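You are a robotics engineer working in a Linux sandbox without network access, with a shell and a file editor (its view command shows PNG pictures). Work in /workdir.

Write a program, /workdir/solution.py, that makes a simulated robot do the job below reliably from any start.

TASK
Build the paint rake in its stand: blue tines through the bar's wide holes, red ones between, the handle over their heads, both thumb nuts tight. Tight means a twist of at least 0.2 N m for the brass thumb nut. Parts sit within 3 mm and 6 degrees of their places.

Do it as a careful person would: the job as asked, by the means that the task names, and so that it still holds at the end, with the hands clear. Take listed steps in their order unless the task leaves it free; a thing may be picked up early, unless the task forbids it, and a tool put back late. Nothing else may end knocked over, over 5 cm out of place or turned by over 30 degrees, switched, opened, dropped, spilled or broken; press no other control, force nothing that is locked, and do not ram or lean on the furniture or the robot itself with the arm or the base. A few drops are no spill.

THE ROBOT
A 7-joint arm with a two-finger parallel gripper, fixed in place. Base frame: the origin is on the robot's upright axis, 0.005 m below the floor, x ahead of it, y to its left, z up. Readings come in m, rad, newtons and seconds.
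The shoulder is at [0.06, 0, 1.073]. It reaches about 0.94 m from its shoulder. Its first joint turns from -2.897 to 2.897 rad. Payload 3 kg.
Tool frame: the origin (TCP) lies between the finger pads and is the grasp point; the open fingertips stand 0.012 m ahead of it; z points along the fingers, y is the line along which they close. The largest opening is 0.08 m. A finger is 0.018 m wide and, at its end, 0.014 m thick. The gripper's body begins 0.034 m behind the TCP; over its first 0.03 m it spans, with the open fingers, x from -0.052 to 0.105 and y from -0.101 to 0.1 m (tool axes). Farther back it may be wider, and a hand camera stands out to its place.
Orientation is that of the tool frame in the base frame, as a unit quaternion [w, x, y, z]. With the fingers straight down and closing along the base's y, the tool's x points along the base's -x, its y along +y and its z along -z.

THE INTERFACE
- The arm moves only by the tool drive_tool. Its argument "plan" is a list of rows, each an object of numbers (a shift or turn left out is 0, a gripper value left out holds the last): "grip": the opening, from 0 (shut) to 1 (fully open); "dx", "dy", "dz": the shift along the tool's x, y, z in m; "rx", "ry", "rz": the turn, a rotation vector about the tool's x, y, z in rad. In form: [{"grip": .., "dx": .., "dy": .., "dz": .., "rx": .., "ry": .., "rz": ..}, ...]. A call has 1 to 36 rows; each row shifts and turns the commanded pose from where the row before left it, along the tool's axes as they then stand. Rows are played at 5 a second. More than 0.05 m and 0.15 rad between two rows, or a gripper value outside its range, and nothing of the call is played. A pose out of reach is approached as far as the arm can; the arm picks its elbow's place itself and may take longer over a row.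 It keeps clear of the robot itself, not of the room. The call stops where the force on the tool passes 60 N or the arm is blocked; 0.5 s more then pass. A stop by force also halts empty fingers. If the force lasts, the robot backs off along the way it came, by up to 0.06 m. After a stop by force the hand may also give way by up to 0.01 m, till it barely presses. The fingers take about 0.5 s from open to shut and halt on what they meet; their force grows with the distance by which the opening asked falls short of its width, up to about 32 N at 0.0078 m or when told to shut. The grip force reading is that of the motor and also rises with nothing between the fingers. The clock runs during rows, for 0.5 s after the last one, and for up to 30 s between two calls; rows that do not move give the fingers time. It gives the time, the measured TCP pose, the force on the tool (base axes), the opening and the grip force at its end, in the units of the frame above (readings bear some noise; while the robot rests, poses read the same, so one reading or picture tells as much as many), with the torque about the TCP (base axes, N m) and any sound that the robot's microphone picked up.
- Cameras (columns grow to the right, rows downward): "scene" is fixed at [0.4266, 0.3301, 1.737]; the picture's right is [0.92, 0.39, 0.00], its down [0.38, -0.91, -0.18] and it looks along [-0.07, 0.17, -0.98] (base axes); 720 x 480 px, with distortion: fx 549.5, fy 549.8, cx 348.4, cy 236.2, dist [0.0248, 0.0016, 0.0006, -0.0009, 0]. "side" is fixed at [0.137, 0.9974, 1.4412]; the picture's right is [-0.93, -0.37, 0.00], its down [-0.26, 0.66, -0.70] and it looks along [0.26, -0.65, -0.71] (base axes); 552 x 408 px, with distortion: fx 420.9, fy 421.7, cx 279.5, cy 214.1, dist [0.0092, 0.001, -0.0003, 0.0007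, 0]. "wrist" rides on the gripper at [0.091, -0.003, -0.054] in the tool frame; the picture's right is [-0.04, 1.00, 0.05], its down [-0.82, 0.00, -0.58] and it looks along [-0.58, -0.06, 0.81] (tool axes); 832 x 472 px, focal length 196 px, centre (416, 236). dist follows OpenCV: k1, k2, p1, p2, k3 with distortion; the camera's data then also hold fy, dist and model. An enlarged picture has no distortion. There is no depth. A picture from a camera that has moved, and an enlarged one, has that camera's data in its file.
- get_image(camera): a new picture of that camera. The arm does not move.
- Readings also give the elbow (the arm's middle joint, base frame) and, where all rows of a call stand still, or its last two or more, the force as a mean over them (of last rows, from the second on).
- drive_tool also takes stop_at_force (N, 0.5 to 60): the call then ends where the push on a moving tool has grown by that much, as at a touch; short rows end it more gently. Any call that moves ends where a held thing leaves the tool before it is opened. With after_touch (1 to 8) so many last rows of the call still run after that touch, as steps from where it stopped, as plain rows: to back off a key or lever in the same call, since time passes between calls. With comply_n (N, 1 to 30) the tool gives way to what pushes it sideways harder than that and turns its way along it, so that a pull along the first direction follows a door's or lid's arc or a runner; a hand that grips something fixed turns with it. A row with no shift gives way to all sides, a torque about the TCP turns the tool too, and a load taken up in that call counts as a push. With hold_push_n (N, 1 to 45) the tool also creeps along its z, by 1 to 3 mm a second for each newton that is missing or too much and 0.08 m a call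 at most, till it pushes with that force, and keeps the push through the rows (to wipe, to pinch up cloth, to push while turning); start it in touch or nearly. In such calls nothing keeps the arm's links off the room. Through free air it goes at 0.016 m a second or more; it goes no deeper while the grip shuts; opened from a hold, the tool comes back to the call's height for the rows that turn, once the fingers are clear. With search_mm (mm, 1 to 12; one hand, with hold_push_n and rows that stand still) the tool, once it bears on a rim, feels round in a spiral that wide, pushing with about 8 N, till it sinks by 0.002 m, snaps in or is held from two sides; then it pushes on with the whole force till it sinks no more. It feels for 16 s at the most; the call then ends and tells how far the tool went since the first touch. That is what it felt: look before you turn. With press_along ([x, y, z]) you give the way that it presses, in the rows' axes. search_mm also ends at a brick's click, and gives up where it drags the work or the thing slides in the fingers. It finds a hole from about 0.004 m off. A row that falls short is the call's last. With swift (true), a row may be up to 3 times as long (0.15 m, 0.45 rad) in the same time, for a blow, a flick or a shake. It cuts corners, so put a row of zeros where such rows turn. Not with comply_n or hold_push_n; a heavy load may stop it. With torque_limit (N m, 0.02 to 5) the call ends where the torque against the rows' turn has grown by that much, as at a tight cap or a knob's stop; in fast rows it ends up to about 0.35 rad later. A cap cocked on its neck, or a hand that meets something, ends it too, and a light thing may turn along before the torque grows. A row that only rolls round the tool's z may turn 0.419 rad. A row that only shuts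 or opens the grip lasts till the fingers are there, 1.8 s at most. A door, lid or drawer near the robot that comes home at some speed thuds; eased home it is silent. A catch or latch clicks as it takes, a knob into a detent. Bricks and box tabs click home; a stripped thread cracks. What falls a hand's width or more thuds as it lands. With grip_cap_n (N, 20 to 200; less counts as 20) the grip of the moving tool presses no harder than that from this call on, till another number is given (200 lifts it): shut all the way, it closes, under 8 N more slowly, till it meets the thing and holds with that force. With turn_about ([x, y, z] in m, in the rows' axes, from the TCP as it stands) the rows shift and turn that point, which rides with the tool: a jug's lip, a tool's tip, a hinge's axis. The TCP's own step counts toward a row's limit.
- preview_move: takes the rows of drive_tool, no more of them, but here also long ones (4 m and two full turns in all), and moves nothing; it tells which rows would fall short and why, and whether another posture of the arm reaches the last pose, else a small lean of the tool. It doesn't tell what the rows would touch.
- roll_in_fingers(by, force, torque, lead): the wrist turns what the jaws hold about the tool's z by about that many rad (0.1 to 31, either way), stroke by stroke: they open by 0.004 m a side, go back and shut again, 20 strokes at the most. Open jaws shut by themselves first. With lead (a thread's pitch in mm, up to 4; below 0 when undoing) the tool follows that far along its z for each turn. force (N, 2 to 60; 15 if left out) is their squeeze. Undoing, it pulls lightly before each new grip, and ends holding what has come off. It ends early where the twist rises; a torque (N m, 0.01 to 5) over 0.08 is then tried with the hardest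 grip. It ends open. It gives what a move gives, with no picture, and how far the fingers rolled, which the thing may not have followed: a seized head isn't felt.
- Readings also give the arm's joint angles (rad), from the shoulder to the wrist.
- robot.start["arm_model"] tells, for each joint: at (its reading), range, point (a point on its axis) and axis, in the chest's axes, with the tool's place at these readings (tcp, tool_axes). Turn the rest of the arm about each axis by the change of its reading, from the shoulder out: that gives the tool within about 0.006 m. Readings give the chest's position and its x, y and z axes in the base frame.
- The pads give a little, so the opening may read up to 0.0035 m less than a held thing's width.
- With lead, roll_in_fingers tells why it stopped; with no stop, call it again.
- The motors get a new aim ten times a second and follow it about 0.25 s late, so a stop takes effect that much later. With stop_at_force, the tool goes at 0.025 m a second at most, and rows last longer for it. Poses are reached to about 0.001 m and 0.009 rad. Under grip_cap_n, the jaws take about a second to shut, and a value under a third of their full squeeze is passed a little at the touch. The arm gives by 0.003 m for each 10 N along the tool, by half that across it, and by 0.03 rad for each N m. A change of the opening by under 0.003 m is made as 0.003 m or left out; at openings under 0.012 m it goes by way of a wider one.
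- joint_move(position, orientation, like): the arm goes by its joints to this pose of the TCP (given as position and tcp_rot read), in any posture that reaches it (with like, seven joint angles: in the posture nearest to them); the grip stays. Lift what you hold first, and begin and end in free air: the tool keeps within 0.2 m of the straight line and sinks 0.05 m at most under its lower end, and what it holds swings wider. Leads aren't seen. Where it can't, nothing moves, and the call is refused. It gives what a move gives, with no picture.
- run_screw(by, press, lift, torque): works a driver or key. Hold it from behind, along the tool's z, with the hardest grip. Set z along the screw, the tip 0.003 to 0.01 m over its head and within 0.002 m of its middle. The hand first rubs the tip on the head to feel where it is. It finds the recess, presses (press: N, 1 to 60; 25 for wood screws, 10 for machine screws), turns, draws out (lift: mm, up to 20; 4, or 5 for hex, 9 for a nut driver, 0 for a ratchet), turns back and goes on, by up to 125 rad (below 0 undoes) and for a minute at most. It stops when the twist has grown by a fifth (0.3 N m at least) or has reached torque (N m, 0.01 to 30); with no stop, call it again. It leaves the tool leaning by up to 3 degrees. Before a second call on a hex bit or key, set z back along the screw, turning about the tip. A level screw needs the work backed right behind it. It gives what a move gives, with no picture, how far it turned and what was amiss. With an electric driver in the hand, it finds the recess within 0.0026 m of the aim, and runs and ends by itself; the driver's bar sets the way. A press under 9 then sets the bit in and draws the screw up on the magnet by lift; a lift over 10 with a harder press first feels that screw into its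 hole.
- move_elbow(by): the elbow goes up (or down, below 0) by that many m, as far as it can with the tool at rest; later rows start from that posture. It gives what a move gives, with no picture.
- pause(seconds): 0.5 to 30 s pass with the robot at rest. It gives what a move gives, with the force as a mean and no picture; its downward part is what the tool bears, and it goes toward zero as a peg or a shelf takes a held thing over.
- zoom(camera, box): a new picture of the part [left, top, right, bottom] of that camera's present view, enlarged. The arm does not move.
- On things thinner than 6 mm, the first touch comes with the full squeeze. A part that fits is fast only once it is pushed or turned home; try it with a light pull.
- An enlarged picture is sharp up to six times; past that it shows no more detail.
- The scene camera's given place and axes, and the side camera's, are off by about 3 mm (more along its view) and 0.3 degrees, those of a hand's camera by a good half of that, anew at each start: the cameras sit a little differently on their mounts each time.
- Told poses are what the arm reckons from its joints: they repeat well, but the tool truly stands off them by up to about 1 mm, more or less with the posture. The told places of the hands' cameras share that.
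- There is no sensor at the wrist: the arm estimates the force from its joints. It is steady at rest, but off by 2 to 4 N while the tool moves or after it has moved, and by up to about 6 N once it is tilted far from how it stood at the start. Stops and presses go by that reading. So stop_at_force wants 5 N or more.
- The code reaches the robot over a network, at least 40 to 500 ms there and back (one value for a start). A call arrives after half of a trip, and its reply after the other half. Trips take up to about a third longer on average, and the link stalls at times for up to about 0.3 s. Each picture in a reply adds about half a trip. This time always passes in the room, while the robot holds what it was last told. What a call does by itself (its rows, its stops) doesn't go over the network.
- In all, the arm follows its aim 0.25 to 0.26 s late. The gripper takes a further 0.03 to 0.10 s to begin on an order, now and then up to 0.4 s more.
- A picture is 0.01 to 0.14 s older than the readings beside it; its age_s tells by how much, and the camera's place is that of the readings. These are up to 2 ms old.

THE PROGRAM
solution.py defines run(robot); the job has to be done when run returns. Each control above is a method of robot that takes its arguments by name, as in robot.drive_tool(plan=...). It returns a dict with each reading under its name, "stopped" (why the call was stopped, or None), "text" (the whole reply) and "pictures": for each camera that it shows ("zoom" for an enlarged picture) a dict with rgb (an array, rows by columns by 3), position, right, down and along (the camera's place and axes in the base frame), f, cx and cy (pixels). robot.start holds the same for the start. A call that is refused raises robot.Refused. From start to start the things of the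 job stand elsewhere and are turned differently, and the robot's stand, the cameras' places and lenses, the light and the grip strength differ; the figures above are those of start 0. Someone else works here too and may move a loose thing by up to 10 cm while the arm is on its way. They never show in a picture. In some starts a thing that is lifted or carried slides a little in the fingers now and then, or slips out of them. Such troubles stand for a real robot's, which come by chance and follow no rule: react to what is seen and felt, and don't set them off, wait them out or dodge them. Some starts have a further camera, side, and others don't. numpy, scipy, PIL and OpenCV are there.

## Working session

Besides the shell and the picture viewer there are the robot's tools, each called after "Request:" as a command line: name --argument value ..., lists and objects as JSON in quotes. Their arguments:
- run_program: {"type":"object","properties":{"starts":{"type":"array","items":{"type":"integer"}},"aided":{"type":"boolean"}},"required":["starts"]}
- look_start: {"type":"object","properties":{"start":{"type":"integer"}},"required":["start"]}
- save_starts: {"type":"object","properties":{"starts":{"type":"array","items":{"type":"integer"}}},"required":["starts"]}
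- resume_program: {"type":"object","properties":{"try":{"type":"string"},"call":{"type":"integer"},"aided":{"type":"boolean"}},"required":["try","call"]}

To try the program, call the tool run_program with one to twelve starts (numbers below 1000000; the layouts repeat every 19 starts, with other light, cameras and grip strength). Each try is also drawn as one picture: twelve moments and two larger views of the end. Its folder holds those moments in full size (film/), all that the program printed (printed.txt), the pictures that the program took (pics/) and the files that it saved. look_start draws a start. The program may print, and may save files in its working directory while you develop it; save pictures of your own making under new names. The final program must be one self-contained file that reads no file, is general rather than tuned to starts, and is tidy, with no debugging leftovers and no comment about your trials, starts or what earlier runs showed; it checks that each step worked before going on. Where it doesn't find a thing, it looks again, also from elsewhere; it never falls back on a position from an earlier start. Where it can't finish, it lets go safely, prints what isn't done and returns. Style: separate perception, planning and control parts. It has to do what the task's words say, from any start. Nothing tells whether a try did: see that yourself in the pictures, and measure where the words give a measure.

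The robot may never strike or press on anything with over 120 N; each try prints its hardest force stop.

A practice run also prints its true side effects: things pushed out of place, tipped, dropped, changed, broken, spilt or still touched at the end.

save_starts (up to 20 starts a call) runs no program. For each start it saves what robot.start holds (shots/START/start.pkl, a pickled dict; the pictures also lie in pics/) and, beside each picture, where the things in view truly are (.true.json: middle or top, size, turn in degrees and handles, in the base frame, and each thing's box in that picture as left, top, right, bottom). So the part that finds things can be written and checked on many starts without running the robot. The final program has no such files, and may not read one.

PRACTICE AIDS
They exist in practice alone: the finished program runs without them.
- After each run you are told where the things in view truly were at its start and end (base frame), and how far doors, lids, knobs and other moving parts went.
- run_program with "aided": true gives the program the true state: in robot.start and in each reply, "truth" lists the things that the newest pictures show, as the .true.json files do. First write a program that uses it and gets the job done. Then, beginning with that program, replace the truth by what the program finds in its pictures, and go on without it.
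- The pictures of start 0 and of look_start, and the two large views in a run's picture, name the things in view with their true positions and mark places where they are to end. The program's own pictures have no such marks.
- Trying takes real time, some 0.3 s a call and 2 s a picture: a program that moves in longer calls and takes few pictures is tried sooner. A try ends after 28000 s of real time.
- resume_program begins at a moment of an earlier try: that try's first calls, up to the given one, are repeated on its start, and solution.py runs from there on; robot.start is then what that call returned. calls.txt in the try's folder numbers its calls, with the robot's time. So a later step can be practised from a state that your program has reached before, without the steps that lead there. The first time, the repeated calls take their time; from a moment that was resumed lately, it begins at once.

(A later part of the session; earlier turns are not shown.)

```bash
cd /workdir && cat src/30_fit.py src/40_detect.py
```

```text
# =============================================================================
# Perception: pictures, and fitting models to their edges
# =============================================================================

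# Brightness and two colour differences, the latter stressed: shadows have little colour.
EDGE_COLOURS = np.array([[0.4, 0.4, 0.2], [0.8, -0.8, 0], [0.35, 0.35, -0.7]], np.float32)


@dataclass(frozen=True)
class View:
    """A picture without distortion, its camera, and the hand as it stood."""
    rgb: np.ndarray
    camera: Pose
    focal: float
    centre: np.ndarray
    hand: Part

    def project(self, points):
        local = self.camera.inverse()(points)
        return self.centre + self.focal * local[..., :2] / np.maximum(local[..., 2:], 1.0)

    def rays(self, pixels):
        flat = (np.asarray(pixels, float) - self.centre) / self.focal
        return unit(np.concatenate([flat, np.ones_like(flat[..., :1])], -1) @ self.camera.R.T)

    def on_level(self, pixels, z):
        rays = self.rays(pixels)
        return self.camera.p + rays * (z - self.camera.p[2]) / np.minimum(rays[..., 2:], -0.02)

    def pixel_size(self, points):
        return np.maximum(self.camera.inverse()(points)[..., 2], 1.0) / self.focal

    def frames(self, points, margin=3):
        pixels = self.project(points)
        return ((pixels > margin) & (pixels < np.array(self.rgb.shape[1::-1]) - 1 - margin)).all(-1)

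    def shows(self, points):
        return self.frames(points) & ~self.hand.hides(points, self.camera.p)

    def sample(self, pixels):
        """Colours at a two-dimensional array of pixel positions."""
        pixels = pixels.astype(np.float32)
        return cv2.remap(self.rgb, pixels[..., 0], pixels[..., 1], cv2.INTER_LINEAR,
                         borderMode=cv2.BORDER_REPLICATE)

    def colours(self, points):
        return self.sample(self.project(points)[None])[0]

    def corrected(self, mount_error):
        return replace(self, camera=self.camera.nudged(mount_error))


def make_view(picture, hand):
    rgb, focal = picture["rgb"].astype(np.float32), picture["f"]
    centre = np.array([picture["cx"], picture["cy"]]) - 0.5
    if picture.get("dist") is not None:
        lens = np.array([[focal, 0, centre[0]], [0, picture.get("fy", focal), centre[1]], [0, 0, 1]])
        ideal = np.array([[focal, 0, centre[0]], [0, focal, centre[1]], [0, 0, 1]])
        rgb = cv2.undistort(rgb, lens, np.array(picture["dist"], float), None, ideal)
    axes = np.column_stack([picture["right"], picture["down"], picture["along"]])
    camera = Pose(Rotation.from_matrix(axes).as_matrix(), 1000 * np.array(picture["position"]))
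    return View(rgb, camera, focal, centre, hand)


class EdgeMatch:
    """For each visible point of a part's outline, the likeliest edge within `reach` of it."""

    def __init__(self, view, part, reach, others=()):
        eye = view.camera.p
        outlines = [solid.outline(part.local(eye)) for solid in part.shape]
        points, tangents = (np.vstack(column) for column in zip(*outlines))
        weights = np.repeat([solid.weight for solid in part.shape], [len(line[0]) for line in outlines])
        world = part.at(points)
        seen = view.shows(world)
        for thing in (part, *others):
            seen &= ~thing.hides(world, eye)
        self.view, self.points, self.weights, world = view, points[seen], weights[seen], world[seen]
        pixels = view.project(world)
        along = unit(view.project(part.at(self.points + 0.1 * tangents[seen])) - pixels)
        self.normals = along[:, ::-1] * [1, -1]
        self.targets, self.strength = pixels, np.zeros(len(pixels))
        self.pixel = view.pixel_size(world)
        self.reach = np.clip(reach / self.pixel, 2.0, 60.0)
        if len(pixels):
            self._search(pixels, along)

    def _search(self, pixels, along):
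        half = int(np.ceil(self.reach.max())) + 3
        steps = np.arange(-half, half + 1.0)
        line = pixels[:, None] + steps[None, :, None] * self.normals[:, None]
        profile = np.mean([self.view.sample(line + side * along[:, None]) for side in (-1, 0, 1)], 0)
        slope = np.linalg.norm(gaussian_filter1d(profile @ EDGE_COLOURS.T, 1.0, 1, order=1), axis=2)
        peaks = (slope >= np.roll(slope, 1, 1)) & (slope > np.roll(slope, -1, 1))
        distance = np.abs(steps) / self.reach[:, None]
        merit = np.sqrt(slope) * np.exp(-distance ** 2) * (peaks & (distance <= 1))
        rows, best = np.arange(len(pixels)), np.clip(merit.argmax(1), 1, 2 * half - 1)
        before, peak, after = (slope[rows, best + k] for k in (-1, 0, 1))
        fraction = np.clip(0.5 * (after - before) / np.maximum(2 * peak - before - after, 1e-6), -1, 1)
        self.targets = pixels + (steps[best] + fraction)[:, None] * self.normals
        self.strength = np.clip((peak - 1.0) / 2.0, 0, 1) * (merit[rows, best] > 0)

    def misses(self, part, view=None):
        """Signed distances in pixels from the outline to the edges found."""
        pixels = (view or self.view).project(part.at(self.points))
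        return ((pixels - self.targets) * self.normals).sum(1)

    def hits(self, part):
        return self.strength * (np.abs(self.misses(part)) < np.maximum(0.8, 0.45 / self.pixel))


def robust_solve(misses, matches, freedom, start):
    """Parameters that make misses(parameters) small; `freedom` is their likely size."""
    weights = np.concatenate([m.weights * m.strength for m in matches])
    tolerance = np.concatenate([m.reach for m in matches]) / 3
    free = np.flatnonzero(freedom)
    values = start.copy()
    for _ in range(2):
        errors = misses(values)
        slopes = np.column_stack([(misses(values + 1e-3 * freedom * np.eye(len(values))[i]) - errors) / 1e-3
                                  for i in free])
        step = np.zeros(len(free))
        for widening in (3, 2, 1.5, 1, 1):
            trust = weights / (1 + ((errors + slopes @ step) / (widening * tolerance)) ** 2) ** 2
            weighted = slopes.T * trust / tolerance ** 2
            step = -np.linalg.solve(weighted @ slopes + np.eye(len(free)),
                                    weighted @ errors + values[free] / freedom[free])
        values[free] += step * freedom[free]
    return values


def freedom(x=0, y=0, z=0, roll=0, pitch=0, yaw=0, width=0, height=0):
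    return np.array([x, y, z, roll, pitch, yaw, width, height], float)


def fit(views, guess, free, reach, others=()):
    """The part moved, within its freedom, so that its outline lies on the views' edges."""
    step = np.zeros(8)
    for distance in np.geomspace(reach, 0.8, 2 + int(2 * np.log2(reach / 0.8))):
        matches = [EdgeMatch(view, guess.nudged(step), distance, others) for view in views]
        if sum(len(m.points) for m in matches) < 10:
            return replace(guess, support=0.0)
        step = robust_solve(lambda s: np.concatenate([m.misses(guess.nudged(s)) for m in matches]),
                            matches, free, step)
    part = guess.nudged(step)
    return replace(part, support=sum(m.hits(part) @ m.weights for m in matches)
                   / sum(m.weights.sum() for m in matches))


def calibrate(sightings):
    """The error of the hand camera's mount, and the bar, from (view, bar) pairs."""
    first = sightings[0][1]
    guess = first.placed(upright(first.pose.p, first.pose.yaw))
    free = np.concatenate([freedom(20, 20, 20, yaw=0.1, width=0.1, height=0.1), [3] * 3, [0.005] * 3])
    values = np.zeros(14)
    matches = [EdgeMatch(view, bar, 1.0) for view, bar in sightings]

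    def misses(v):
        return np.concatenate([m.misses(guess.nudged(v[:8]), view.corrected(v[8:]))
                               for m, (view, _) in zip(matches, sightings)])

    for slack in (0.02, 0.1, 0.4):
        values = robust_solve(lambda v: slack * misses(v), matches, free, values)
    for reach in (1.5, 1.0, 0.8):
        matches = [EdgeMatch(view.corrected(values[8:]), guess.nudged(values[:8]), reach)
                   for view, _ in sightings]
        values = robust_solve(misses, matches, free, values)
    bar = guess.nudged(values[:8])
    worst = min(np.average(m.hits(bar), weights=m.weights) for m in matches)
    return values[8:], replace(bar, support=worst)


# =============================================================================
# Perception: finding the parts
# =============================================================================

def warmth(rgb):
    return rgb[..., 0] - rgb[..., 2]


def brightness(rgb):
    return (rgb[..., 0] + rgb[..., 1]) / 2


def greyness(rgb):
    return rgb.min(-1) - 0.5 * np.ptp(rgb, axis=-1)


def redness(rgb):
    return 255 * (rgb[..., 0] - 2 * rgb[..., 1] + np.minimum(rgb[..., 1], rgb[..., 2])) / (rgb[..., 0] + 25)


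def blueness(rgb):
    return 255 * (rgb[..., 2] - rgb[..., 0]) / (rgb[..., 2] + 25)


def saturation(rgb):
    return np.ptp(rgb, axis=-1) / (rgb.max(-1) + 5)


def yellowness(rgb):
    """The hue of a warm colour: 0 is red and 1 is yellow."""
    return (rgb[..., 1] - rgb[..., 2]) / np.maximum(warmth(rgb), 1)


CHANNELS = {"bar": (warmth, brightness), "handle": (warmth, redness), "stand": (greyness,),
            "loaded stand": (), "block": (warmth, brightness), "nut": (warmth, brightness)}
FACE_LEVELS = {"bar": (BAR_TOP,), "handle": (PLATE_TOP,), "stand": (FOOT_TOP, STAND_TOP),
               "loaded stand": (FOOT_TOP, SEAT + BAR_TOP), "block": (BLOCK_TOP,), "nut": (NUT_TOP,)}
LEAST_SUPPORT = {"bar": 0.6, "handle": 0.6, "stand": 0.42, "loaded stand": 0.4, "block": 0.55, "nut": 0.55}


def blobs(view, channel):
    """Outlines of the patches that stand out in a colour channel, at a ladder of thresholds."""
    image = cv2.GaussianBlur(channel(view.rgb), (0, 0), 0.8)
    for level in np.concatenate([np.geomspace(12, 80, 12), np.arange(92, 250, 12)]):
        mask = cv2.morphologyEx((image > level).astype(np.uint8), cv2.MORPH_OPEN, np.ones((3, 3)))
        for contour in cv2.findContours(mask, cv2.RETR_LIST, cv2.CHAIN_APPROX_SIMPLE)[0]:
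            if -cv2.contourArea(contour, oriented=True) > 20:
                yield contour[:, 0].astype(float)


def footprint(view, pixels, z):
    """Centre, yaw and sides of the rectangle round an outline cast on a level, and its fill."""
    points = view.on_level(pixels, z)[:, :2].astype(np.float32)
    centre, sides, degrees = cv2.minAreaRect(points)
    yaw = np.radians(degrees + (90 if sides[1] > sides[0] else 0))
    fill = cv2.contourArea(points) / max(sides[0] * sides[1], 1)
    return np.array([*centre, z]), yaw, np.array([max(sides), min(sides)]) + 1e-3, fill


def patch_guesses(view, kind, table, scale, slack):
    """Upright poses at which the model would cover a patch of the picture, the best first."""
    found = []
    for channel in CHANNELS[kind]:
        for outline in blobs(view, channel):
            centre, yaw, sides, fill = footprint(view, outline, table)
            part = Part(SHAPES[kind], upright(centre, yaw), scale)
            size = np.ptp(part.local(part.corners())[:, 0]) * scale[0]
            if fill < 0.5 or not 0.6 < sides[0] / size < 2.6 or length(centre[:2]) > 1100:
                continue
            for _ in range(3):
                middle, _, expected, _ = footprint(view, view.project(part.corners()), table)
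                growth = np.clip(part.scale[0] / scale[0] * sides[0] / expected[0], 1 - slack, 1 + slack)
                part = Part(part.shape, part.pose.shifted(0.85 * (centre - middle)), scale * growth)
            misfit = np.abs(np.log(sides / expected)) @ [1, 0.4]
            if misfit < (0.5 if kind in ("nut", "block") else 0.25):
                found.append((misfit, len(found), part))
    return distinct([part for _, _, part in sorted(found)], 4)[:60 if kind == "nut" else 10]


def distinct(parts, apart):
    kept = []
    for part in parts:
        if all(length(part.pose.p - other.pose.p) > apart for other in kept):
            kept.append(part)
    return kept


def edge_directions(view, points):
    """The edges of a view on a level grid, as complex numbers of twice their angle."""
    pixels = view.project(points)
    image = cv2.GaussianBlur(np.sqrt(view.sample(pixels) + 8) @ EDGE_COLOURS.T, (0, 0), 1.0)
    slope = (cv2.Sobel(image, -1, 1, 0) + 1j * cv2.Sobel(image, -1, 0, 1)) / 8
    doubled = (slope ** 2).sum(-1)
    return -doubled / (np.abs(doubled) + 0.03) * view.frames(points, 6)


def edge_guesses(view, kind, around, scale, cell=2.0, cells=384):
    """Upright poses near a point of the table at which the model's level edges meet the view's."""
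    points, tangents = (np.vstack(column) for column in
                        zip(*(solid.outline(1000 * X) for solid in SHAPES[kind])))
    steps = (np.arange(cells) - cells // 2) * cell
    grid = np.stack(np.meshgrid(steps, steps, [0]), -1)[:, :, 0] + around
    levels = [(fft2(edge_directions(view, grid + Z * z * scale[2])),
               (points[:, 2] == z) & (tangents[:, 2] == 0)) for z in FACE_LEVELS[kind]]
    best, best_yaw = np.zeros((2, cells, cells), np.float32)
    for yaw in np.radians(np.arange(0, 1 if kind == "nut" else 180, 2)):
        spectrum = 0
        for directions, chosen in levels:
            spots = np.round(points[chosen] * scale @ turn(Z * yaw).T / cell).astype(int)
            template = np.zeros((cells, cells), np.complex64)
            template[spots[:, 1], spots[:, 0]] = (tangents[chosen] @ [1, 1j, 0] * np.exp(1j * yaw)) ** 2
            spectrum = spectrum + directions * fft2(template).conj()
        votes = ifft2(spectrum).real
        best_yaw[votes > best] = yaw
        best = np.maximum(best, votes)
    peaks = np.argwhere((best == cv2.dilate(best, np.ones((9, 9)))) & (best > 0))
    peaks = sorted(map(tuple, peaks), key=lambda peak: -best[peak])[:10]
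    return [Part(SHAPES[kind], upright(grid[peak], best_yaw[peak]), scale) for peak in peaks]


def face_colour(view, part, points):
    """Median colour of the visible ones among some points of a part, or None."""
    world = part.at(points)
    seen = view.shows(world) & ~part.hides(world, view.camera.p)
    return np.median(view.colours(world[seen]), 0) if seen.any() else None


def is_hole(view, part, spot):
    """Whether a spot on a level face is much darker than the ring round it."""
    inside, around = (face_colour(view, part, circle(np.array(spot), radius)[0]) for radius in (0.8, 8))
    return inside is not None and around is not None and inside[0] < 0.8 * around[0]


def head_colour(view, head):
    """'red' or 'blue' if a tine's head fills this place, else None."""
    points = head.at(list(product((-3, 0, 3), (-3, 0, 3), (3, 6, 9))))
    points = points[view.shows(points)]
    if not len(points):
        return None
    colours = view.colours(points)
    if np.mean(blueness(colours) > 25) > 0.6:
        return "blue"
    if np.mean((redness(colours) > 70) & (yellowness(colours) < 0.2)) > 0.6:
        return "red"
    return None


def has_colours_of(kind, view, part):
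    if kind == "bar":
        return sum(is_hole(view, part, (x, 0, BAR_TOP)) for x in HOLE_XS) >= 4
    if kind == "handle":
        colour = face_colour(view, part, [(x, 0, PLATE_TOP) for x in (-85, -70, 70, 85)])
        return (colour is not None and saturation(colour) > 0.25 and yellowness(colour) < 0.55
                and any(is_hole(view, part, (x, 0, PLATE_TOP)) for x in STUD_XS)
                and not any(is_hole(view, part, (x, 0, BAR_TOP)) for x in (-70, 70)))
    if kind in ("stand", "loaded stand"):
        colour = face_colour(view, part, [(x, y, FOOT_TOP) for x in range(-80, 81, 20) for y in (-28, 28)])
        return colour is not None and saturation(colour) < 0.33 and colour.max() > 60
    if kind == "block":
        colour = face_colour(view, part, [(x, 0, BLOCK_TOP) for x in (-50, -20, 0, 20, 50)])
        seats = sum(bool(head_colour(view, part.carrying("head", seat))) or is_hole(view, part, seat)
                    for seat in BLOCK_SEATS)
        return colour is not None and saturation(colour) > 0.1 and yellowness(colour) > 0.25 and seats >= 4
    colour = face_colour(view, part, circle(Z * NUT_TOP, 8)[0])
    return (colour is not None and is_hole(view, part, (0, 0, NUT_TOP))
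            and (colour.max() > 235 or saturation(colour) > 0.4 and 0.35 < yellowness(colour) < 1.1))


def confirmed(view, kind, guesses, slack=0.0):
    """The guesses that fit the view in outline and colour, the most convincing first."""
    free = freedom(15, 15, yaw=0 if kind == "nut" else 0.15, width=slack)
    parts = [fit([view], guess, free, 4 if kind == "nut" else 6) for guess in guesses]
    parts = [part for part in parts
             if part.support > LEAST_SUPPORT[kind] and has_colours_of(kind, view, part)]
    return distinct(sorted(parts, key=lambda part: -part.support), 18)


def detect(view, kind, around, scale):
    """Upright parts of a kind on the table, within some 400 mm of a point on it."""
    guesses = patch_guesses(view, kind, around[2], scale, 0.0) + edge_guesses(view, kind, around, scale)
    return confirmed(view, kind, [guess for guess in guesses if length(guess.pose.p - around) < 550])
```

```bash
cd /workdir && cat src/45_measure.py src/50_planning.py src/60_control.py
```

```text
# =============================================================================
# Perception: measuring
# =============================================================================

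LYING = freedom(5, 5, 1, yaw=0.05)
RESTING = freedom(3, 3, 3, 0.05, 0.05, 0.05)
HELD = {"bar": freedom(5, 0.5, 5, 0.01, 0.1, 0.01), "handle": freedom(5, 0.5, 5, 0.01, 0.1, 0.01),
        "nut": freedom(0.3, 0.3, 3, 0.01, 0.1), "red": freedom(0.3, 0.3, 3, 0.03, 0.05),
        "blue": freedom(0.3, 0.3, 3, 0.03, 0.05)}


def sight_bar(view, level, scale, slack, *guesses):
    """Bars in a view whose height and size are known only roughly."""
    return confirmed(view, "bar", patch_guesses(view, "bar", level, scale, slack) + list(guesses), 0.1)


def triangulate(first, second):
    """The bar at its true height and size, from two (view, bar) pairs that assumed a height."""
    eyes = [view.camera.p for view, _ in (first, second)]
    rays = [bar.at(Z * BAR_TOP) - view.camera.p for view, bar in (first, second)]
    sizes = [240 * bar.scale[0] for _, bar in (first, second)]
    system = np.vstack([np.column_stack([rays[0], -rays[1]]), [sizes[0], -sizes[1]]])
    gap = np.append(eyes[1] - eyes[0], 0)
    factors = np.linalg.lstsq(system, gap, rcond=None)[0]
    if length(gap) < 80 or length(system @ factors - gap) > 20:
        return None
    bar = second[1]
    return Part(bar.shape, Pose(bar.pose.R, eyes[1] + factors[1] * (bar.pose.p - eyes[1])),
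                factors[1] * bar.scale)


def held_part(view, kind, grip, scale):
    """The part in the fingers.  It may have slid or swung since it was seen at `grip`."""
    def after(slip):
        slide, sink, swing = slip
        tool = view.hand.pose.nudged((slide, 0, sink, 0, swing, 0))
        return fit([view], Part(SHAPES[kind], tool @ grip, scale), HELD[kind], 3)

    best = after((0, 0, 0))
    slides = (0, -6, 6) if kind in ("bar", "handle") else (0, -3, 3)
    for swing, sink, slide in product((0, -0.08, 0.08, -0.18, 0.18, -0.3, 0.3), (0, 4, 8), slides):
        if best.support > 0.72:
            break
        best = max(best, after((slide, sink, swing)), key=lambda part: part.support)
    return best


def raised_points(views, table):
    """Points of whatever stands on the table, from three views a little apart."""
    first, *others = views
    rows, columns = first.rgb.shape[:2]
    pixels = np.stack(np.meshgrid(np.arange(columns), np.arange(rows)), -1)
    anchors = np.float32(list(product((0.3 * columns, 0.7 * columns), (0.1 * rows, 0.5 * rows))))
    heights = np.arange(-30, 180, 5)
    images = [cv2.GaussianBlur(np.sqrt(view.rgb + 4), (0, 0), 0.7) for view in views]
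    images = [image - cv2.blur(image, (15, 15)) for image in images]
    costs = np.zeros((len(heights), rows, columns), np.float32)
    for cost, height in zip(costs, heights):
        for view, image in zip(others, images[1:]):
            warp = cv2.getPerspectiveTransform(np.float32(view.project(first.on_level(anchors, table + height))), anchors)
            cost += cv2.blur(np.abs(cv2.warpPerspective(image, warp, (columns, rows)) - images[0]).sum(-1), (7, 7))
    best = heights[costs.argmin(0)]
    rival = np.where(np.abs(heights[:, None, None] - best) > 20, costs, np.inf).min(0)
    sure = (best > 25) & (best < heights[-1]) & (rival > 1.6 * costs.min(0) + 0.1)
    sure = cv2.erode(sure.astype(np.uint8), np.ones((3, 3))) > 0
    points = first.on_level(pixels[sure], table + best[sure][:, None])
    return 4 * np.unique(np.round(points[first.shows(points)] / 4), axis=0)


# =============================================================================
# Planning
# =============================================================================

SHOULDER = np.array([60.0, 0.0, 1073.0])
WRIST_BACK, WRIST_ASIDE = 207, 88       # from the TCP to the centre of the wrist
EASY_REACH, FULL_REACH = 706, 715       # from the shoulder to the centre of the wrist
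ROLL_MIDDLE, ROLL_RANGE = 0.785, 2.6    # of the last joint, counted from the arm's bearing
FINGERS_DOWN = np.diag([-1.0, 1.0, -1.0])
CAMERA = Box((20, 112), (-18, 18), (-100, -44))
WIDEST = 80


def bearing(point):
    return float(np.arctan2(point[1] - SHOULDER[1], point[0] - SHOULDER[0]))


def tool_at(position, facing, pitch=0.0):
    """Fingers down and the camera looking towards `facing`; a pitch lifts the camera."""
    return Pose(turn(Z * facing) @ FINGERS_DOWN @ turn(Y * pitch), np.array(position, float))


def wrist_roll(position, facing):
    """How far the last joint is from the middle of its range."""
    return wrap(facing - bearing(position) - ROLL_MIDDLE)


def facing_and_lean(tool):
    """The tool's yaw, unwrapped as the last joint demands, and the turn that leans it."""
    axis = np.cross(-Z, tool.R[:, 2])
    lean = unit(axis) * np.arctan2(length(axis), -tool.R[2, 2])
    facing = Pose(turn(-lean) @ tool.R @ FINGERS_DOWN).yaw
    return bearing(tool.p) + ROLL_MIDDLE + wrist_roll(tool.p, facing), lean


def facing_along(part):
    """That direction along a part which leaves the last joint more room."""
    return min((part.pose.yaw, part.pose.yaw + np.pi), key=lambda yaw: abs(wrist_roll(part.pose.p, yaw)))


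def facing_across(part):
    """That direction across a part which leads away from the robot."""
    return bearing(part.pose.p) + wrap(part.pose.yaw + np.pi / 2 - bearing(part.pose.p), np.pi)


def turned_towards(part, yaw):
    """A part that is the same from both ends, with its x axis nearest to a yaw."""
    flipped = abs(wrap(part.pose.yaw - yaw)) > np.pi / 2
    return part.placed(part.pose @ Pose(turn(Z * np.pi * flipped)))


def stretch(tool):
    """How far the wrist's centre is from the shoulder."""
    axis = tool.R[:, 2]
    inwards = SHOULDER - tool.p + WRIST_BACK * axis
    return length(inwards - WRIST_ASIDE * unit(inwards - (inwards @ axis) * axis))


def within_reach(tool, reach=EASY_REACH):
    """The pose, drawn towards the robot as far as the arm needs."""
    for _ in range(500):
        if stretch(tool) > reach:
            tool = tool.shifted(-2 * heading(bearing(tool.p)))
    return tool


def pull_needed(points):
    """The shift that brings the farthest of some points within reach of the upright tool."""
    tool = max((tool_at(point, 0) for point in points), key=stretch)
    return np.zeros(3) if stretch(tool) < FULL_REACH else within_reach(tool).p - tool.p


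def path(start, end, stride):
    """Poses from one pose to another, at most `stride` and a small turn apart."""
    (facing0, lean0), (facing1, lean1) = facing_and_lean(start), facing_and_lean(end)
    swing = abs(facing1 - facing0) + length(lean1 - lean0)
    count = int(max(length(end.p - start.p) / stride, swing / 0.14)) + 1
    return [Pose(turn(lean0 + t * (lean1 - lean0)) @ tool_at(end.p, facing0 + t * (facing1 - facing0)).R,
                 start.p + t * (end.p - start.p)) for t in np.arange(1, count + 1) / count]


def spin(start, angle, stride=0.41):
    """Poses that only roll the tool about its own axis."""
    count = int(abs(angle) / stride) + 1
    return [start @ Pose(turn(Z * angle * t)) for t in np.arange(1, count + 1) / count]


def viewpoint(target, facing, height, ahead=0.25):
    """The tool `height` above a point, which the camera sees `ahead` of straight down (a slope)."""
    return within_reach(tool_at(target + Z * height + heading(facing) * (90 - ahead * (height + 54)), facing))


def calibration_poses(bar):
    """Shifted, leant and turned views of the bar, which between them fix the camera's mount."""
    top, facing = bar.at(Z * BAR_TOP), facing_across(bar)
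    middle = viewpoint(top, facing, 150)
    poses = [viewpoint(top, facing - 1.2, 150, 0.55)] if wrist_roll(top, facing) > 1.2 - ROLL_RANGE else []
    poses += [within_reach(middle.nudged(step)) for step in (
        (0, -110, 0, 0, 0, 0), (0, -55, 0, -0.35, 0, 0), (0, 55, 0, 0.35, 0, 0), (0, 110, 0, 0, 0, 0))]
    return poses + [viewpoint(top, facing + angle, 150, 0.55) for angle in (1.2, 2.4)]


def distance_to(box, points):
    """Distances from points to a box, below zero inside it."""
    beyond = np.maximum(box.low - points, points - box.high)
    return np.linalg.norm(np.maximum(beyond, 0), axis=1) + np.minimum(beyond.max(1), 0)


def clearance(tool, opening, obstacles):
    """The least distance from the hand to some points as it comes down to a pose."""
    near = obstacles[np.linalg.norm((obstacles - tool.p)[:, :2], axis=1) < 190]
    boxes = hand_model(tool, opening).shape + [CAMERA]
    points = tool.inverse()(np.vstack([near, near - Z * 25, near - Z * 60]))
    points = points[points[:, 2] < 40]
    return min(distance_to(box, points).min(initial=100) for box in boxes)


def best_option(options, obstacles):
    """Of (tool pose, opening, drawback) options, the best for room, reach and drawback."""
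    def strain(option):
        tool, _, drawback = option
        roll = abs(wrist_roll(tool.p, facing_and_lean(tool)[0]))
        return (drawback + max(stretch(tool) - EASY_REACH, 0) + 200 * max(stretch(tool) - FULL_REACH, 0)
                + 10000 * max(roll - ROLL_RANGE, 0))

    best, least = None, np.inf
    for option in sorted(options, key=strain):
        if strain(option) >= least:
            break
        room = clearance(*option[:2], obstacles)
        cost = strain(option) + 30 * max(4 - room, 0) + 0.5 * max(20 - room, 0)
        if cost < least:
            best, least = option, cost
    trace('      option', best[0], best[1], 'stretch', stretch(best[0]), 'room', clearance(*best[:2], obstacles), 'cost', least)
    return best[:2]


def lowest_grasp(pitch):
    """How high the TCP is when the fingers' lowest corner is a millimetre off the ground."""
    return 1 + FINGERTIP * np.cos(pitch) + 9 * abs(np.sin(pitch))


def lengthwise_grasps(part, width, foot, offsets):
    """Grasps across a long part, `offsets` ahead of its middle; the first offset is the best."""
    return [(tool_at(part.at(Z * foot) + Z * lowest_grasp(pitch) + heading(facing) * offset, facing, pitch),
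             width * part.scale[1] + 16,
             0.2 * abs(offset - offsets[0]) + 4 * abs(wrist_roll(part.pose.p, facing)) + 300 * abs(pitch))
            for facing, offset, pitch in product((part.pose.yaw, part.pose.yaw + np.pi), offsets, (0, -0.2, 0.2))]


def upright_grasps(part, opening, facing):
    """Grasps of a round part from all sides; `facing` is the best."""
    point = part.pose.p + Z * lowest_grasp(0)
    return [(tool_at(point, yaw), opening, 2 * abs(wrist_roll(point, yaw) - wrist_roll(point, facing)))
            for yaw in facing + np.radians(np.arange(0, 360, 10))]


def leaning_grasps(part, opening, offsets=(0,)):
    """Grasps of a round part beyond the upright tool's reach, which may be off centre."""
    facings = bearing(part.pose.p) + np.radians(np.arange(0, 360, 6))
    return [(tool_at(part.pose.p + Z * lowest_grasp(pitch), facing, pitch).nudged((0, offset, 0, 0, 0, 0)),
             min(opening + 2 * abs(offset), WIDEST), 15 * abs(pitch) + 0.5 * abs(offset))
            for facing, pitch, offset in product(facings, np.arange(-0.4, 0.81, 0.1), offsets)]


def free_arc(point, opening, obstacles):
    """The widest range of facings (least, most) through which the upright hand can turn at a point."""
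    facings = bearing(point) + ROLL_MIDDLE + np.linspace(-2.3, 2.3, 47)
    rooms = np.array([clearance(tool_at(point, facing), opening, obstacles) for facing in facings])
    free = np.flatnonzero(rooms >= min(3, np.median(rooms)))
    arc = max(np.split(free, np.flatnonzero(np.diff(free) > 1) + 1), key=len)
    return facings[arc[0]], facings[arc[-1]]


def probing_offsets(step):
    """Where to try a fit: at the aim, then in rings round it."""
    rings = [step * ring * heading(angle + ring) for ring in (1, 1.8) for angle in np.arange(6) * np.pi / 3]
    return [np.zeros(3)] + rings


# =============================================================================
# Control: the robot
# =============================================================================

class Failure(Exception):
    """A step could not be done."""


def require(condition, complaint):
    if not condition:
        raise Failure(complaint)


class Robot:
    """The robot's controls in millimetres and absolute poses."""

    def __init__(self, api):
        self.api = api
        self.reply = api.pause(seconds=0.5)
        self.aim = self.pose
        self.grip = self.opening
        self.mount_error = np.zeros(6)
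        self.lens = make_view(api.get_image(camera="wrist")["pictures"]["wrist"], self.hand)
        self.mount = self.pose.inverse() @ self.lens.camera

    @property
    def pose(self):
        w, *xyz = self.reply["tcp_rot"]
        return Pose(Rotation.from_quat([*xyz, w]).as_matrix(), 1000 * np.array(self.reply["position"]))

    @property
    def opening(self):
        return 1000 * self.reply["opening"]

    @property
    def hand(self):
        return hand_model(self.pose, self.opening)

    @property
    def holds(self):
        return self.grip == 0 and self.opening > 1

    def look_from_above(self):
        return make_view(self.api.get_image(camera="scene")["pictures"]["scene"], self.hand)

    def look(self, points=None, margin=12):
        """A picture of the hand camera, enlarged to hold the points with a margin in pixels."""
        size = np.array(self.lens.rgb.shape[1::-1])
        share, middle = 1.0, size / 2
        if points is not None:
            pixels = np.clip(replace(self.lens, camera=self.pose @ self.mount).project(points), 0, size)
            share = max(*(np.ptp(pixels, axis=0) + 2 * margin) / size, 1 / 6)
            middle = (pixels.min(0) + pixels.max(0)) / 2
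        if share > 0.9:
            picture = self.api.get_image(camera="wrist")["pictures"]["wrist"]
        else:
            corner = np.clip(middle - share * size / 2, 0, size * (1 - share))
            box = [int(value) for value in (*corner, *(corner + share * size))]
            picture = self.api.zoom(camera="wrist", box=box)["pictures"]["zoom"]
        view = make_view(picture, self.hand)
        hand = hand_model(view.camera @ self.mount.inverse(), self.opening)
        return replace(view, hand=hand).corrected(self.mount_error)

    def play(self, poses, **options):
        """Drives through the poses.  Tells whether the way was free."""
        held = self.holds
        for first in range(0, len(poses), 36):
            rows, aim = [], self.aim
            for pose in poses[first:first + 36]:
                step, aim = aim.inverse() @ pose, pose
                numbers = np.round([*step.p / 1000, *turn_vector(step.R), min(self.grip / WIDEST, 1)], 7)
                rows.append(dict(zip(("dx", "dy", "dz", "rx", "ry", "rz", "grip"), numbers.tolist())))
            self.reply = self.api.drive_tool(plan=rows, **options)
            self.aim = aim
            if self.reply["stopped"] or length(self.pose.p - aim.p) > 6:
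                self.aim = self.pose
                return False
        return True

    def move(self, *goals, opening=None, stride=40):
        """Moves through free air and learns a little of how the arm stands off its aim."""
        self.grip = self.grip if opening is None else opening
        legs = [pose for start, end in zip((self.aim, *goals), goals) for pose in path(start, end, stride)]
        require(self.play(legs + [goals[-1]]), "a move was cut short")
        error = self.aim.inverse() @ self.pose
        trace('      moved', error.p, turn_vector(error.R) * 1000)
        self.aim = self.aim.nudged(0.4 * np.concatenate([error.p, turn_vector(error.R)]))

    def travel(self, goal, level, opening=None):
        """Goes up to at least `level`, across, and to the goal."""
        level = max(level, min(self.aim.p[2], goal.p[2]))
        up, over = (pose.at_height(max(level, pose.p[2])) for pose in (self.aim, goal))
        if opening is not None and opening > self.grip + 1 and self.aim.p[2] < level - 5:
            self.move(up)
        self.move(up, over, goal, opening=opening)

    def settle(self, goal, points, tolerance):
        """Comes down to the goal until some points of the tool lie right, seen from above."""
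        self.move(goal.shifted(Z * 5), goal)
        for _ in range(5):
            error = np.linalg.norm((self.pose(points) - goal(points))[:, :2], axis=1).max()
            trace('    settle', error)
            if error < tolerance:
                return
            self.move(goal.shifted(Z * 5), goal)

    def feel(self, goal, stride=1.0, force=7):
        """Goes slowly to the goal, or until a touch.  Tells whether it got there."""
        return self.play(path(self.aim, goal, stride), stop_at_force=force)

    def rise(self, by, stride=20):
        self.move(self.aim.shifted(Z * by), stride=stride)

    def set_jaws(self, opening):
        self.grip = opening
        self.play([self.aim])

    def swing_to(self, goal):
        """Rolls the tool on the spot to the facing of a pose close by, and goes there."""
        self.play(spin(self.aim, facing_and_lean(self.aim)[0] - facing_and_lean(goal)[0]))
        self.move(goal)

    def stroke(self, angle, stride, opening, limit):
        """Grips, turns clockwise and lets go.  Returns the turn and the twist held at its end."""
        self.set_jaws(0)
        facing = facing_and_lean(self.pose)[0]
        pressed = self.aim.shifted(-Z * 0.8)
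        self.play([pressed] + spin(pressed, angle, stride), torque_limit=limit)
        require(self.holds, "there is no nut between the fingers")
        moment = self.reply["moment"][2]
        self.set_jaws(opening)
        trace('    stroke', facing - facing_and_lean(self.pose)[0], 'twist', moment - self.reply["moment"][2])
        return facing - facing_and_lean(self.pose)[0], moment - self.reply["moment"][2]
```

```bash
cd /workdir && cat src/65_bench.py
```

```text
# =============================================================================
# Control: looking for things
# =============================================================================

class Bench:
    """Knows where things were last seen, and takes the camera there to look again."""

    def __init__(self, robot):
        self.robot = robot
        self.table = robot.pose.p[2] - 300
        self.scale = np.ones(3)
        self.middle = robot.pose.at_height(self.table).p
        self.seen = {}              # the things on the table, by kind
        self.bar = None             # once it is in the stand
        self.fitted = []            # (kind, seat) of what sits on the bar
        self.clutter = np.zeros((0, 3))
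        self.spots = []             # places known to be on the table

    def level(self, hang=FINGERTIP):
        """The height at which the tool, with something hanging below it, clears the work."""
        return self.table + max(125, (SEAT + BAR_TOP + HEAD_TOP + GRIP_TOP) * self.scale[2] + hang + 5)

    def rake(self):
        return [self.bar.carrying(kind, seat) for kind, seat in self.fitted]

    def things(self):
        things = list(chain(*self.seen.values()))
        things += [block.carrying("head", seat) for block in self.seen.get("block", ()) for seat in BLOCK_SEATS]
        return things + ([self.bar, self.bar.carrying("stand", -Z * SEAT)] + self.rake() if self.bar else [])

    def obstacles(self, target=None):
        """Points of everything on the table but the target."""
        return np.vstack([self.clutter] + [thing.hull() for thing in self.things() if target is None
                                           or length(thing.pose.p - target.pose.p) > 6])

    def sweep(self, height):
        """Wide views of both cameras, with the hand at several places above the work."""
        facing = bearing(self.middle)
        for aside, back in ((0, 0), (-250, 0), (250, 0), (0, 200), (-400, 200), (400, 200)):
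            target = self.middle + aside * heading(facing + np.pi / 2) - back * heading(facing)
            if length((target - SHOULDER)[:2]) > 350:
                self.robot.travel(viewpoint(target, bearing(target), height), self.table + height)
                yield self.robot.look()
                yield self.robot.look_from_above()

    def find_bar(self, overview):
        """The bar at its true height and size, from two views of it."""
        for view in chain([overview], self.sweep(300)):
            for rough in sight_bar(view, self.table, self.scale, 0.35)[:1]:
                self.robot.move(viewpoint(rough.pose.p, facing_across(rough), 300), opening=WIDEST)
                closer = self.robot.look()
                for again in sight_bar(closer, self.table, self.scale, 0.35):
                    bar = triangulate((view, rough), (closer, again))
                    trace('bar', closer, bar)
                    if bar:
                        return bar
        raise Failure("the bar was not found")

    def survey(self):
        """Measures the table's height, the kit's size and the camera's mount, and maps the bench."""
        robot = self.robot
        robot.mount_error = np.zeros(6)
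        overview = robot.look_from_above()
        bar, sightings = self.find_bar(overview), []
        for pose in calibration_poses(bar):
            robot.move(pose)
            view = robot.look(bar.corners(), 25)
            for found in sight_bar(view, bar.pose.p[2], bar.scale, 0.15, bar)[:1]:
                found = fit([view], found, freedom(3, 3, 3, 0.01, 0.01, 0.02, 0.02, 0.1), 3)
                bar = turned_towards(found, bar.pose.yaw)
                sightings.append((view, bar))
                trace('  sighting', view, bar)
        require(len(sightings) >= 5, "the bar was lost from sight")
        robot.mount_error, bar = calibrate(sightings)
        trace('calibrated', robot.mount_error[:3], robot.mount_error[3:] * 1000, bar, bar.scale * 100)
        require(bar.support > 0.6, "the views of the bar disagree")
        self.table, self.scale, self.middle = bar.pose.p[2], bar.scale, bar.pose.p
        self.seen = {kind: detect(overview, kind, self.middle, self.scale)[:count]
                     for kind, count in (("stand", 1), ("handle", 1), ("block", 1), ("nut", 2))}
        self.seen["bar"] = [bar]
        trace('survey', overview, *chain(*self.seen.values()))
        stand = self.locate("stand")
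        self.middle = stand.pose.p
        self.map_clutter(viewpoint(self.middle, facing_across(stand), 270, 0))

    def map_clutter(self, pose):
        views = []
        for shift in ((0, 0, 0), (0, 35, 0), (35, 0, 0)):
            self.robot.move(pose @ Pose(p=np.array(shift, float)))
            views.append(self.robot.look())
            trace('  scan', views[-1])
        points = raised_points(views, self.table)
        self.clutter = points[KDTree(self.obstacles()[:, :2]).query(points[:, :2])[0] > 20]
        trace('clutter', len(points), len(self.clutter))

    def inspect(self, kind, guess, facing):
        """Looks closely at the place where a part was seen.  Returns the part, or None."""
        robot = self.robot
        robot.travel(viewpoint(guess.pose.p, facing, 200 if robot.holds else 165), self.level(),
                     None if robot.holds else WIDEST)
        view = robot.look(guess.corners(), 30)
        found = confirmed(view, kind, [guess])
        if not found or found[0].support < 0.7:
            found = detect(view, kind, guess.pose.p, self.scale)
        trace('inspect', kind, view, *(found or [None, guess]))
        return fit([view], found[0], LYING, 2) if found else None

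    def guesses(self, kind):
        """Where a part may be: where it was last seen, near there, or anywhere on the bench."""
        if self.seen.get(kind):
            last = self.seen[kind].pop(0)
            yield last
            yield from detect(self.robot.look(), kind, last.pose.p, self.scale)[:2]
        for view in self.sweep(270):
            yield from detect(view, kind, self.robot.pose.at_height(self.table).p, self.scale)[:2]

    def locate(self, kind, facing=None):
        """A part of this kind on the table, freshly measured."""
        for guess in self.guesses(kind):
            usual = bearing(guess.pose.p) if kind == "nut" else facing_across(guess)
            part = self.inspect(kind, guess, usual if facing is None else facing)
            if part:
                others = [nut for nut in self.seen["nut"] if length(nut.pose.p - part.pose.p) > 20]
                self.seen[kind] = [part] + (others if kind == "nut" else [])
                return part
        raise Failure(f"the {kind} was not found")

    def track_bar(self, view, *others):
        """Follows the bar in the stand.  Tells whether the view shows it where it was."""
        bar = fit([view], self.bar, freedom(2, 2, 0.5, yaw=0.02), 2.5, self.rake() + list(others))
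        trace('  track bar', view, bar, self.bar.pose.inverse()(bar.pose.p))
        if bar.support > 0.5:
            self.bar = bar
        return bar.support > 0.5

    def inspect_rake(self):
        """A view of the whole rake, which is looked for if the stand has been moved."""
        robot = self.robot
        for _ in range(2):
            pose = viewpoint(self.bar.pose.p, facing_across(self.bar), 140 if robot.holds else 105, 0.35)
            robot.travel(pose, self.level(), None if robot.holds else WIDEST)
            stand = self.bar.carrying("stand", -Z * SEAT)
            view = robot.look(np.vstack([stand.corners(), self.bar.corners()]))
            stand = fit([view], stand, LYING, 4, [self.bar] + self.rake())
            trace('  track stand', view, stand)
            if stand.support > 0.35 and self.track_bar(view, stand):
                return view
            self.seen["loaded stand"] = [self.bar.carrying("loaded stand", -Z * SEAT)]
            stand = turned_towards(self.locate("loaded stand"), self.bar.pose.yaw)
            self.bar, self.seen["loaded stand"] = stand.carrying("bar", Z * SEAT), []
        raise Failure("the bar is not in the stand")
```

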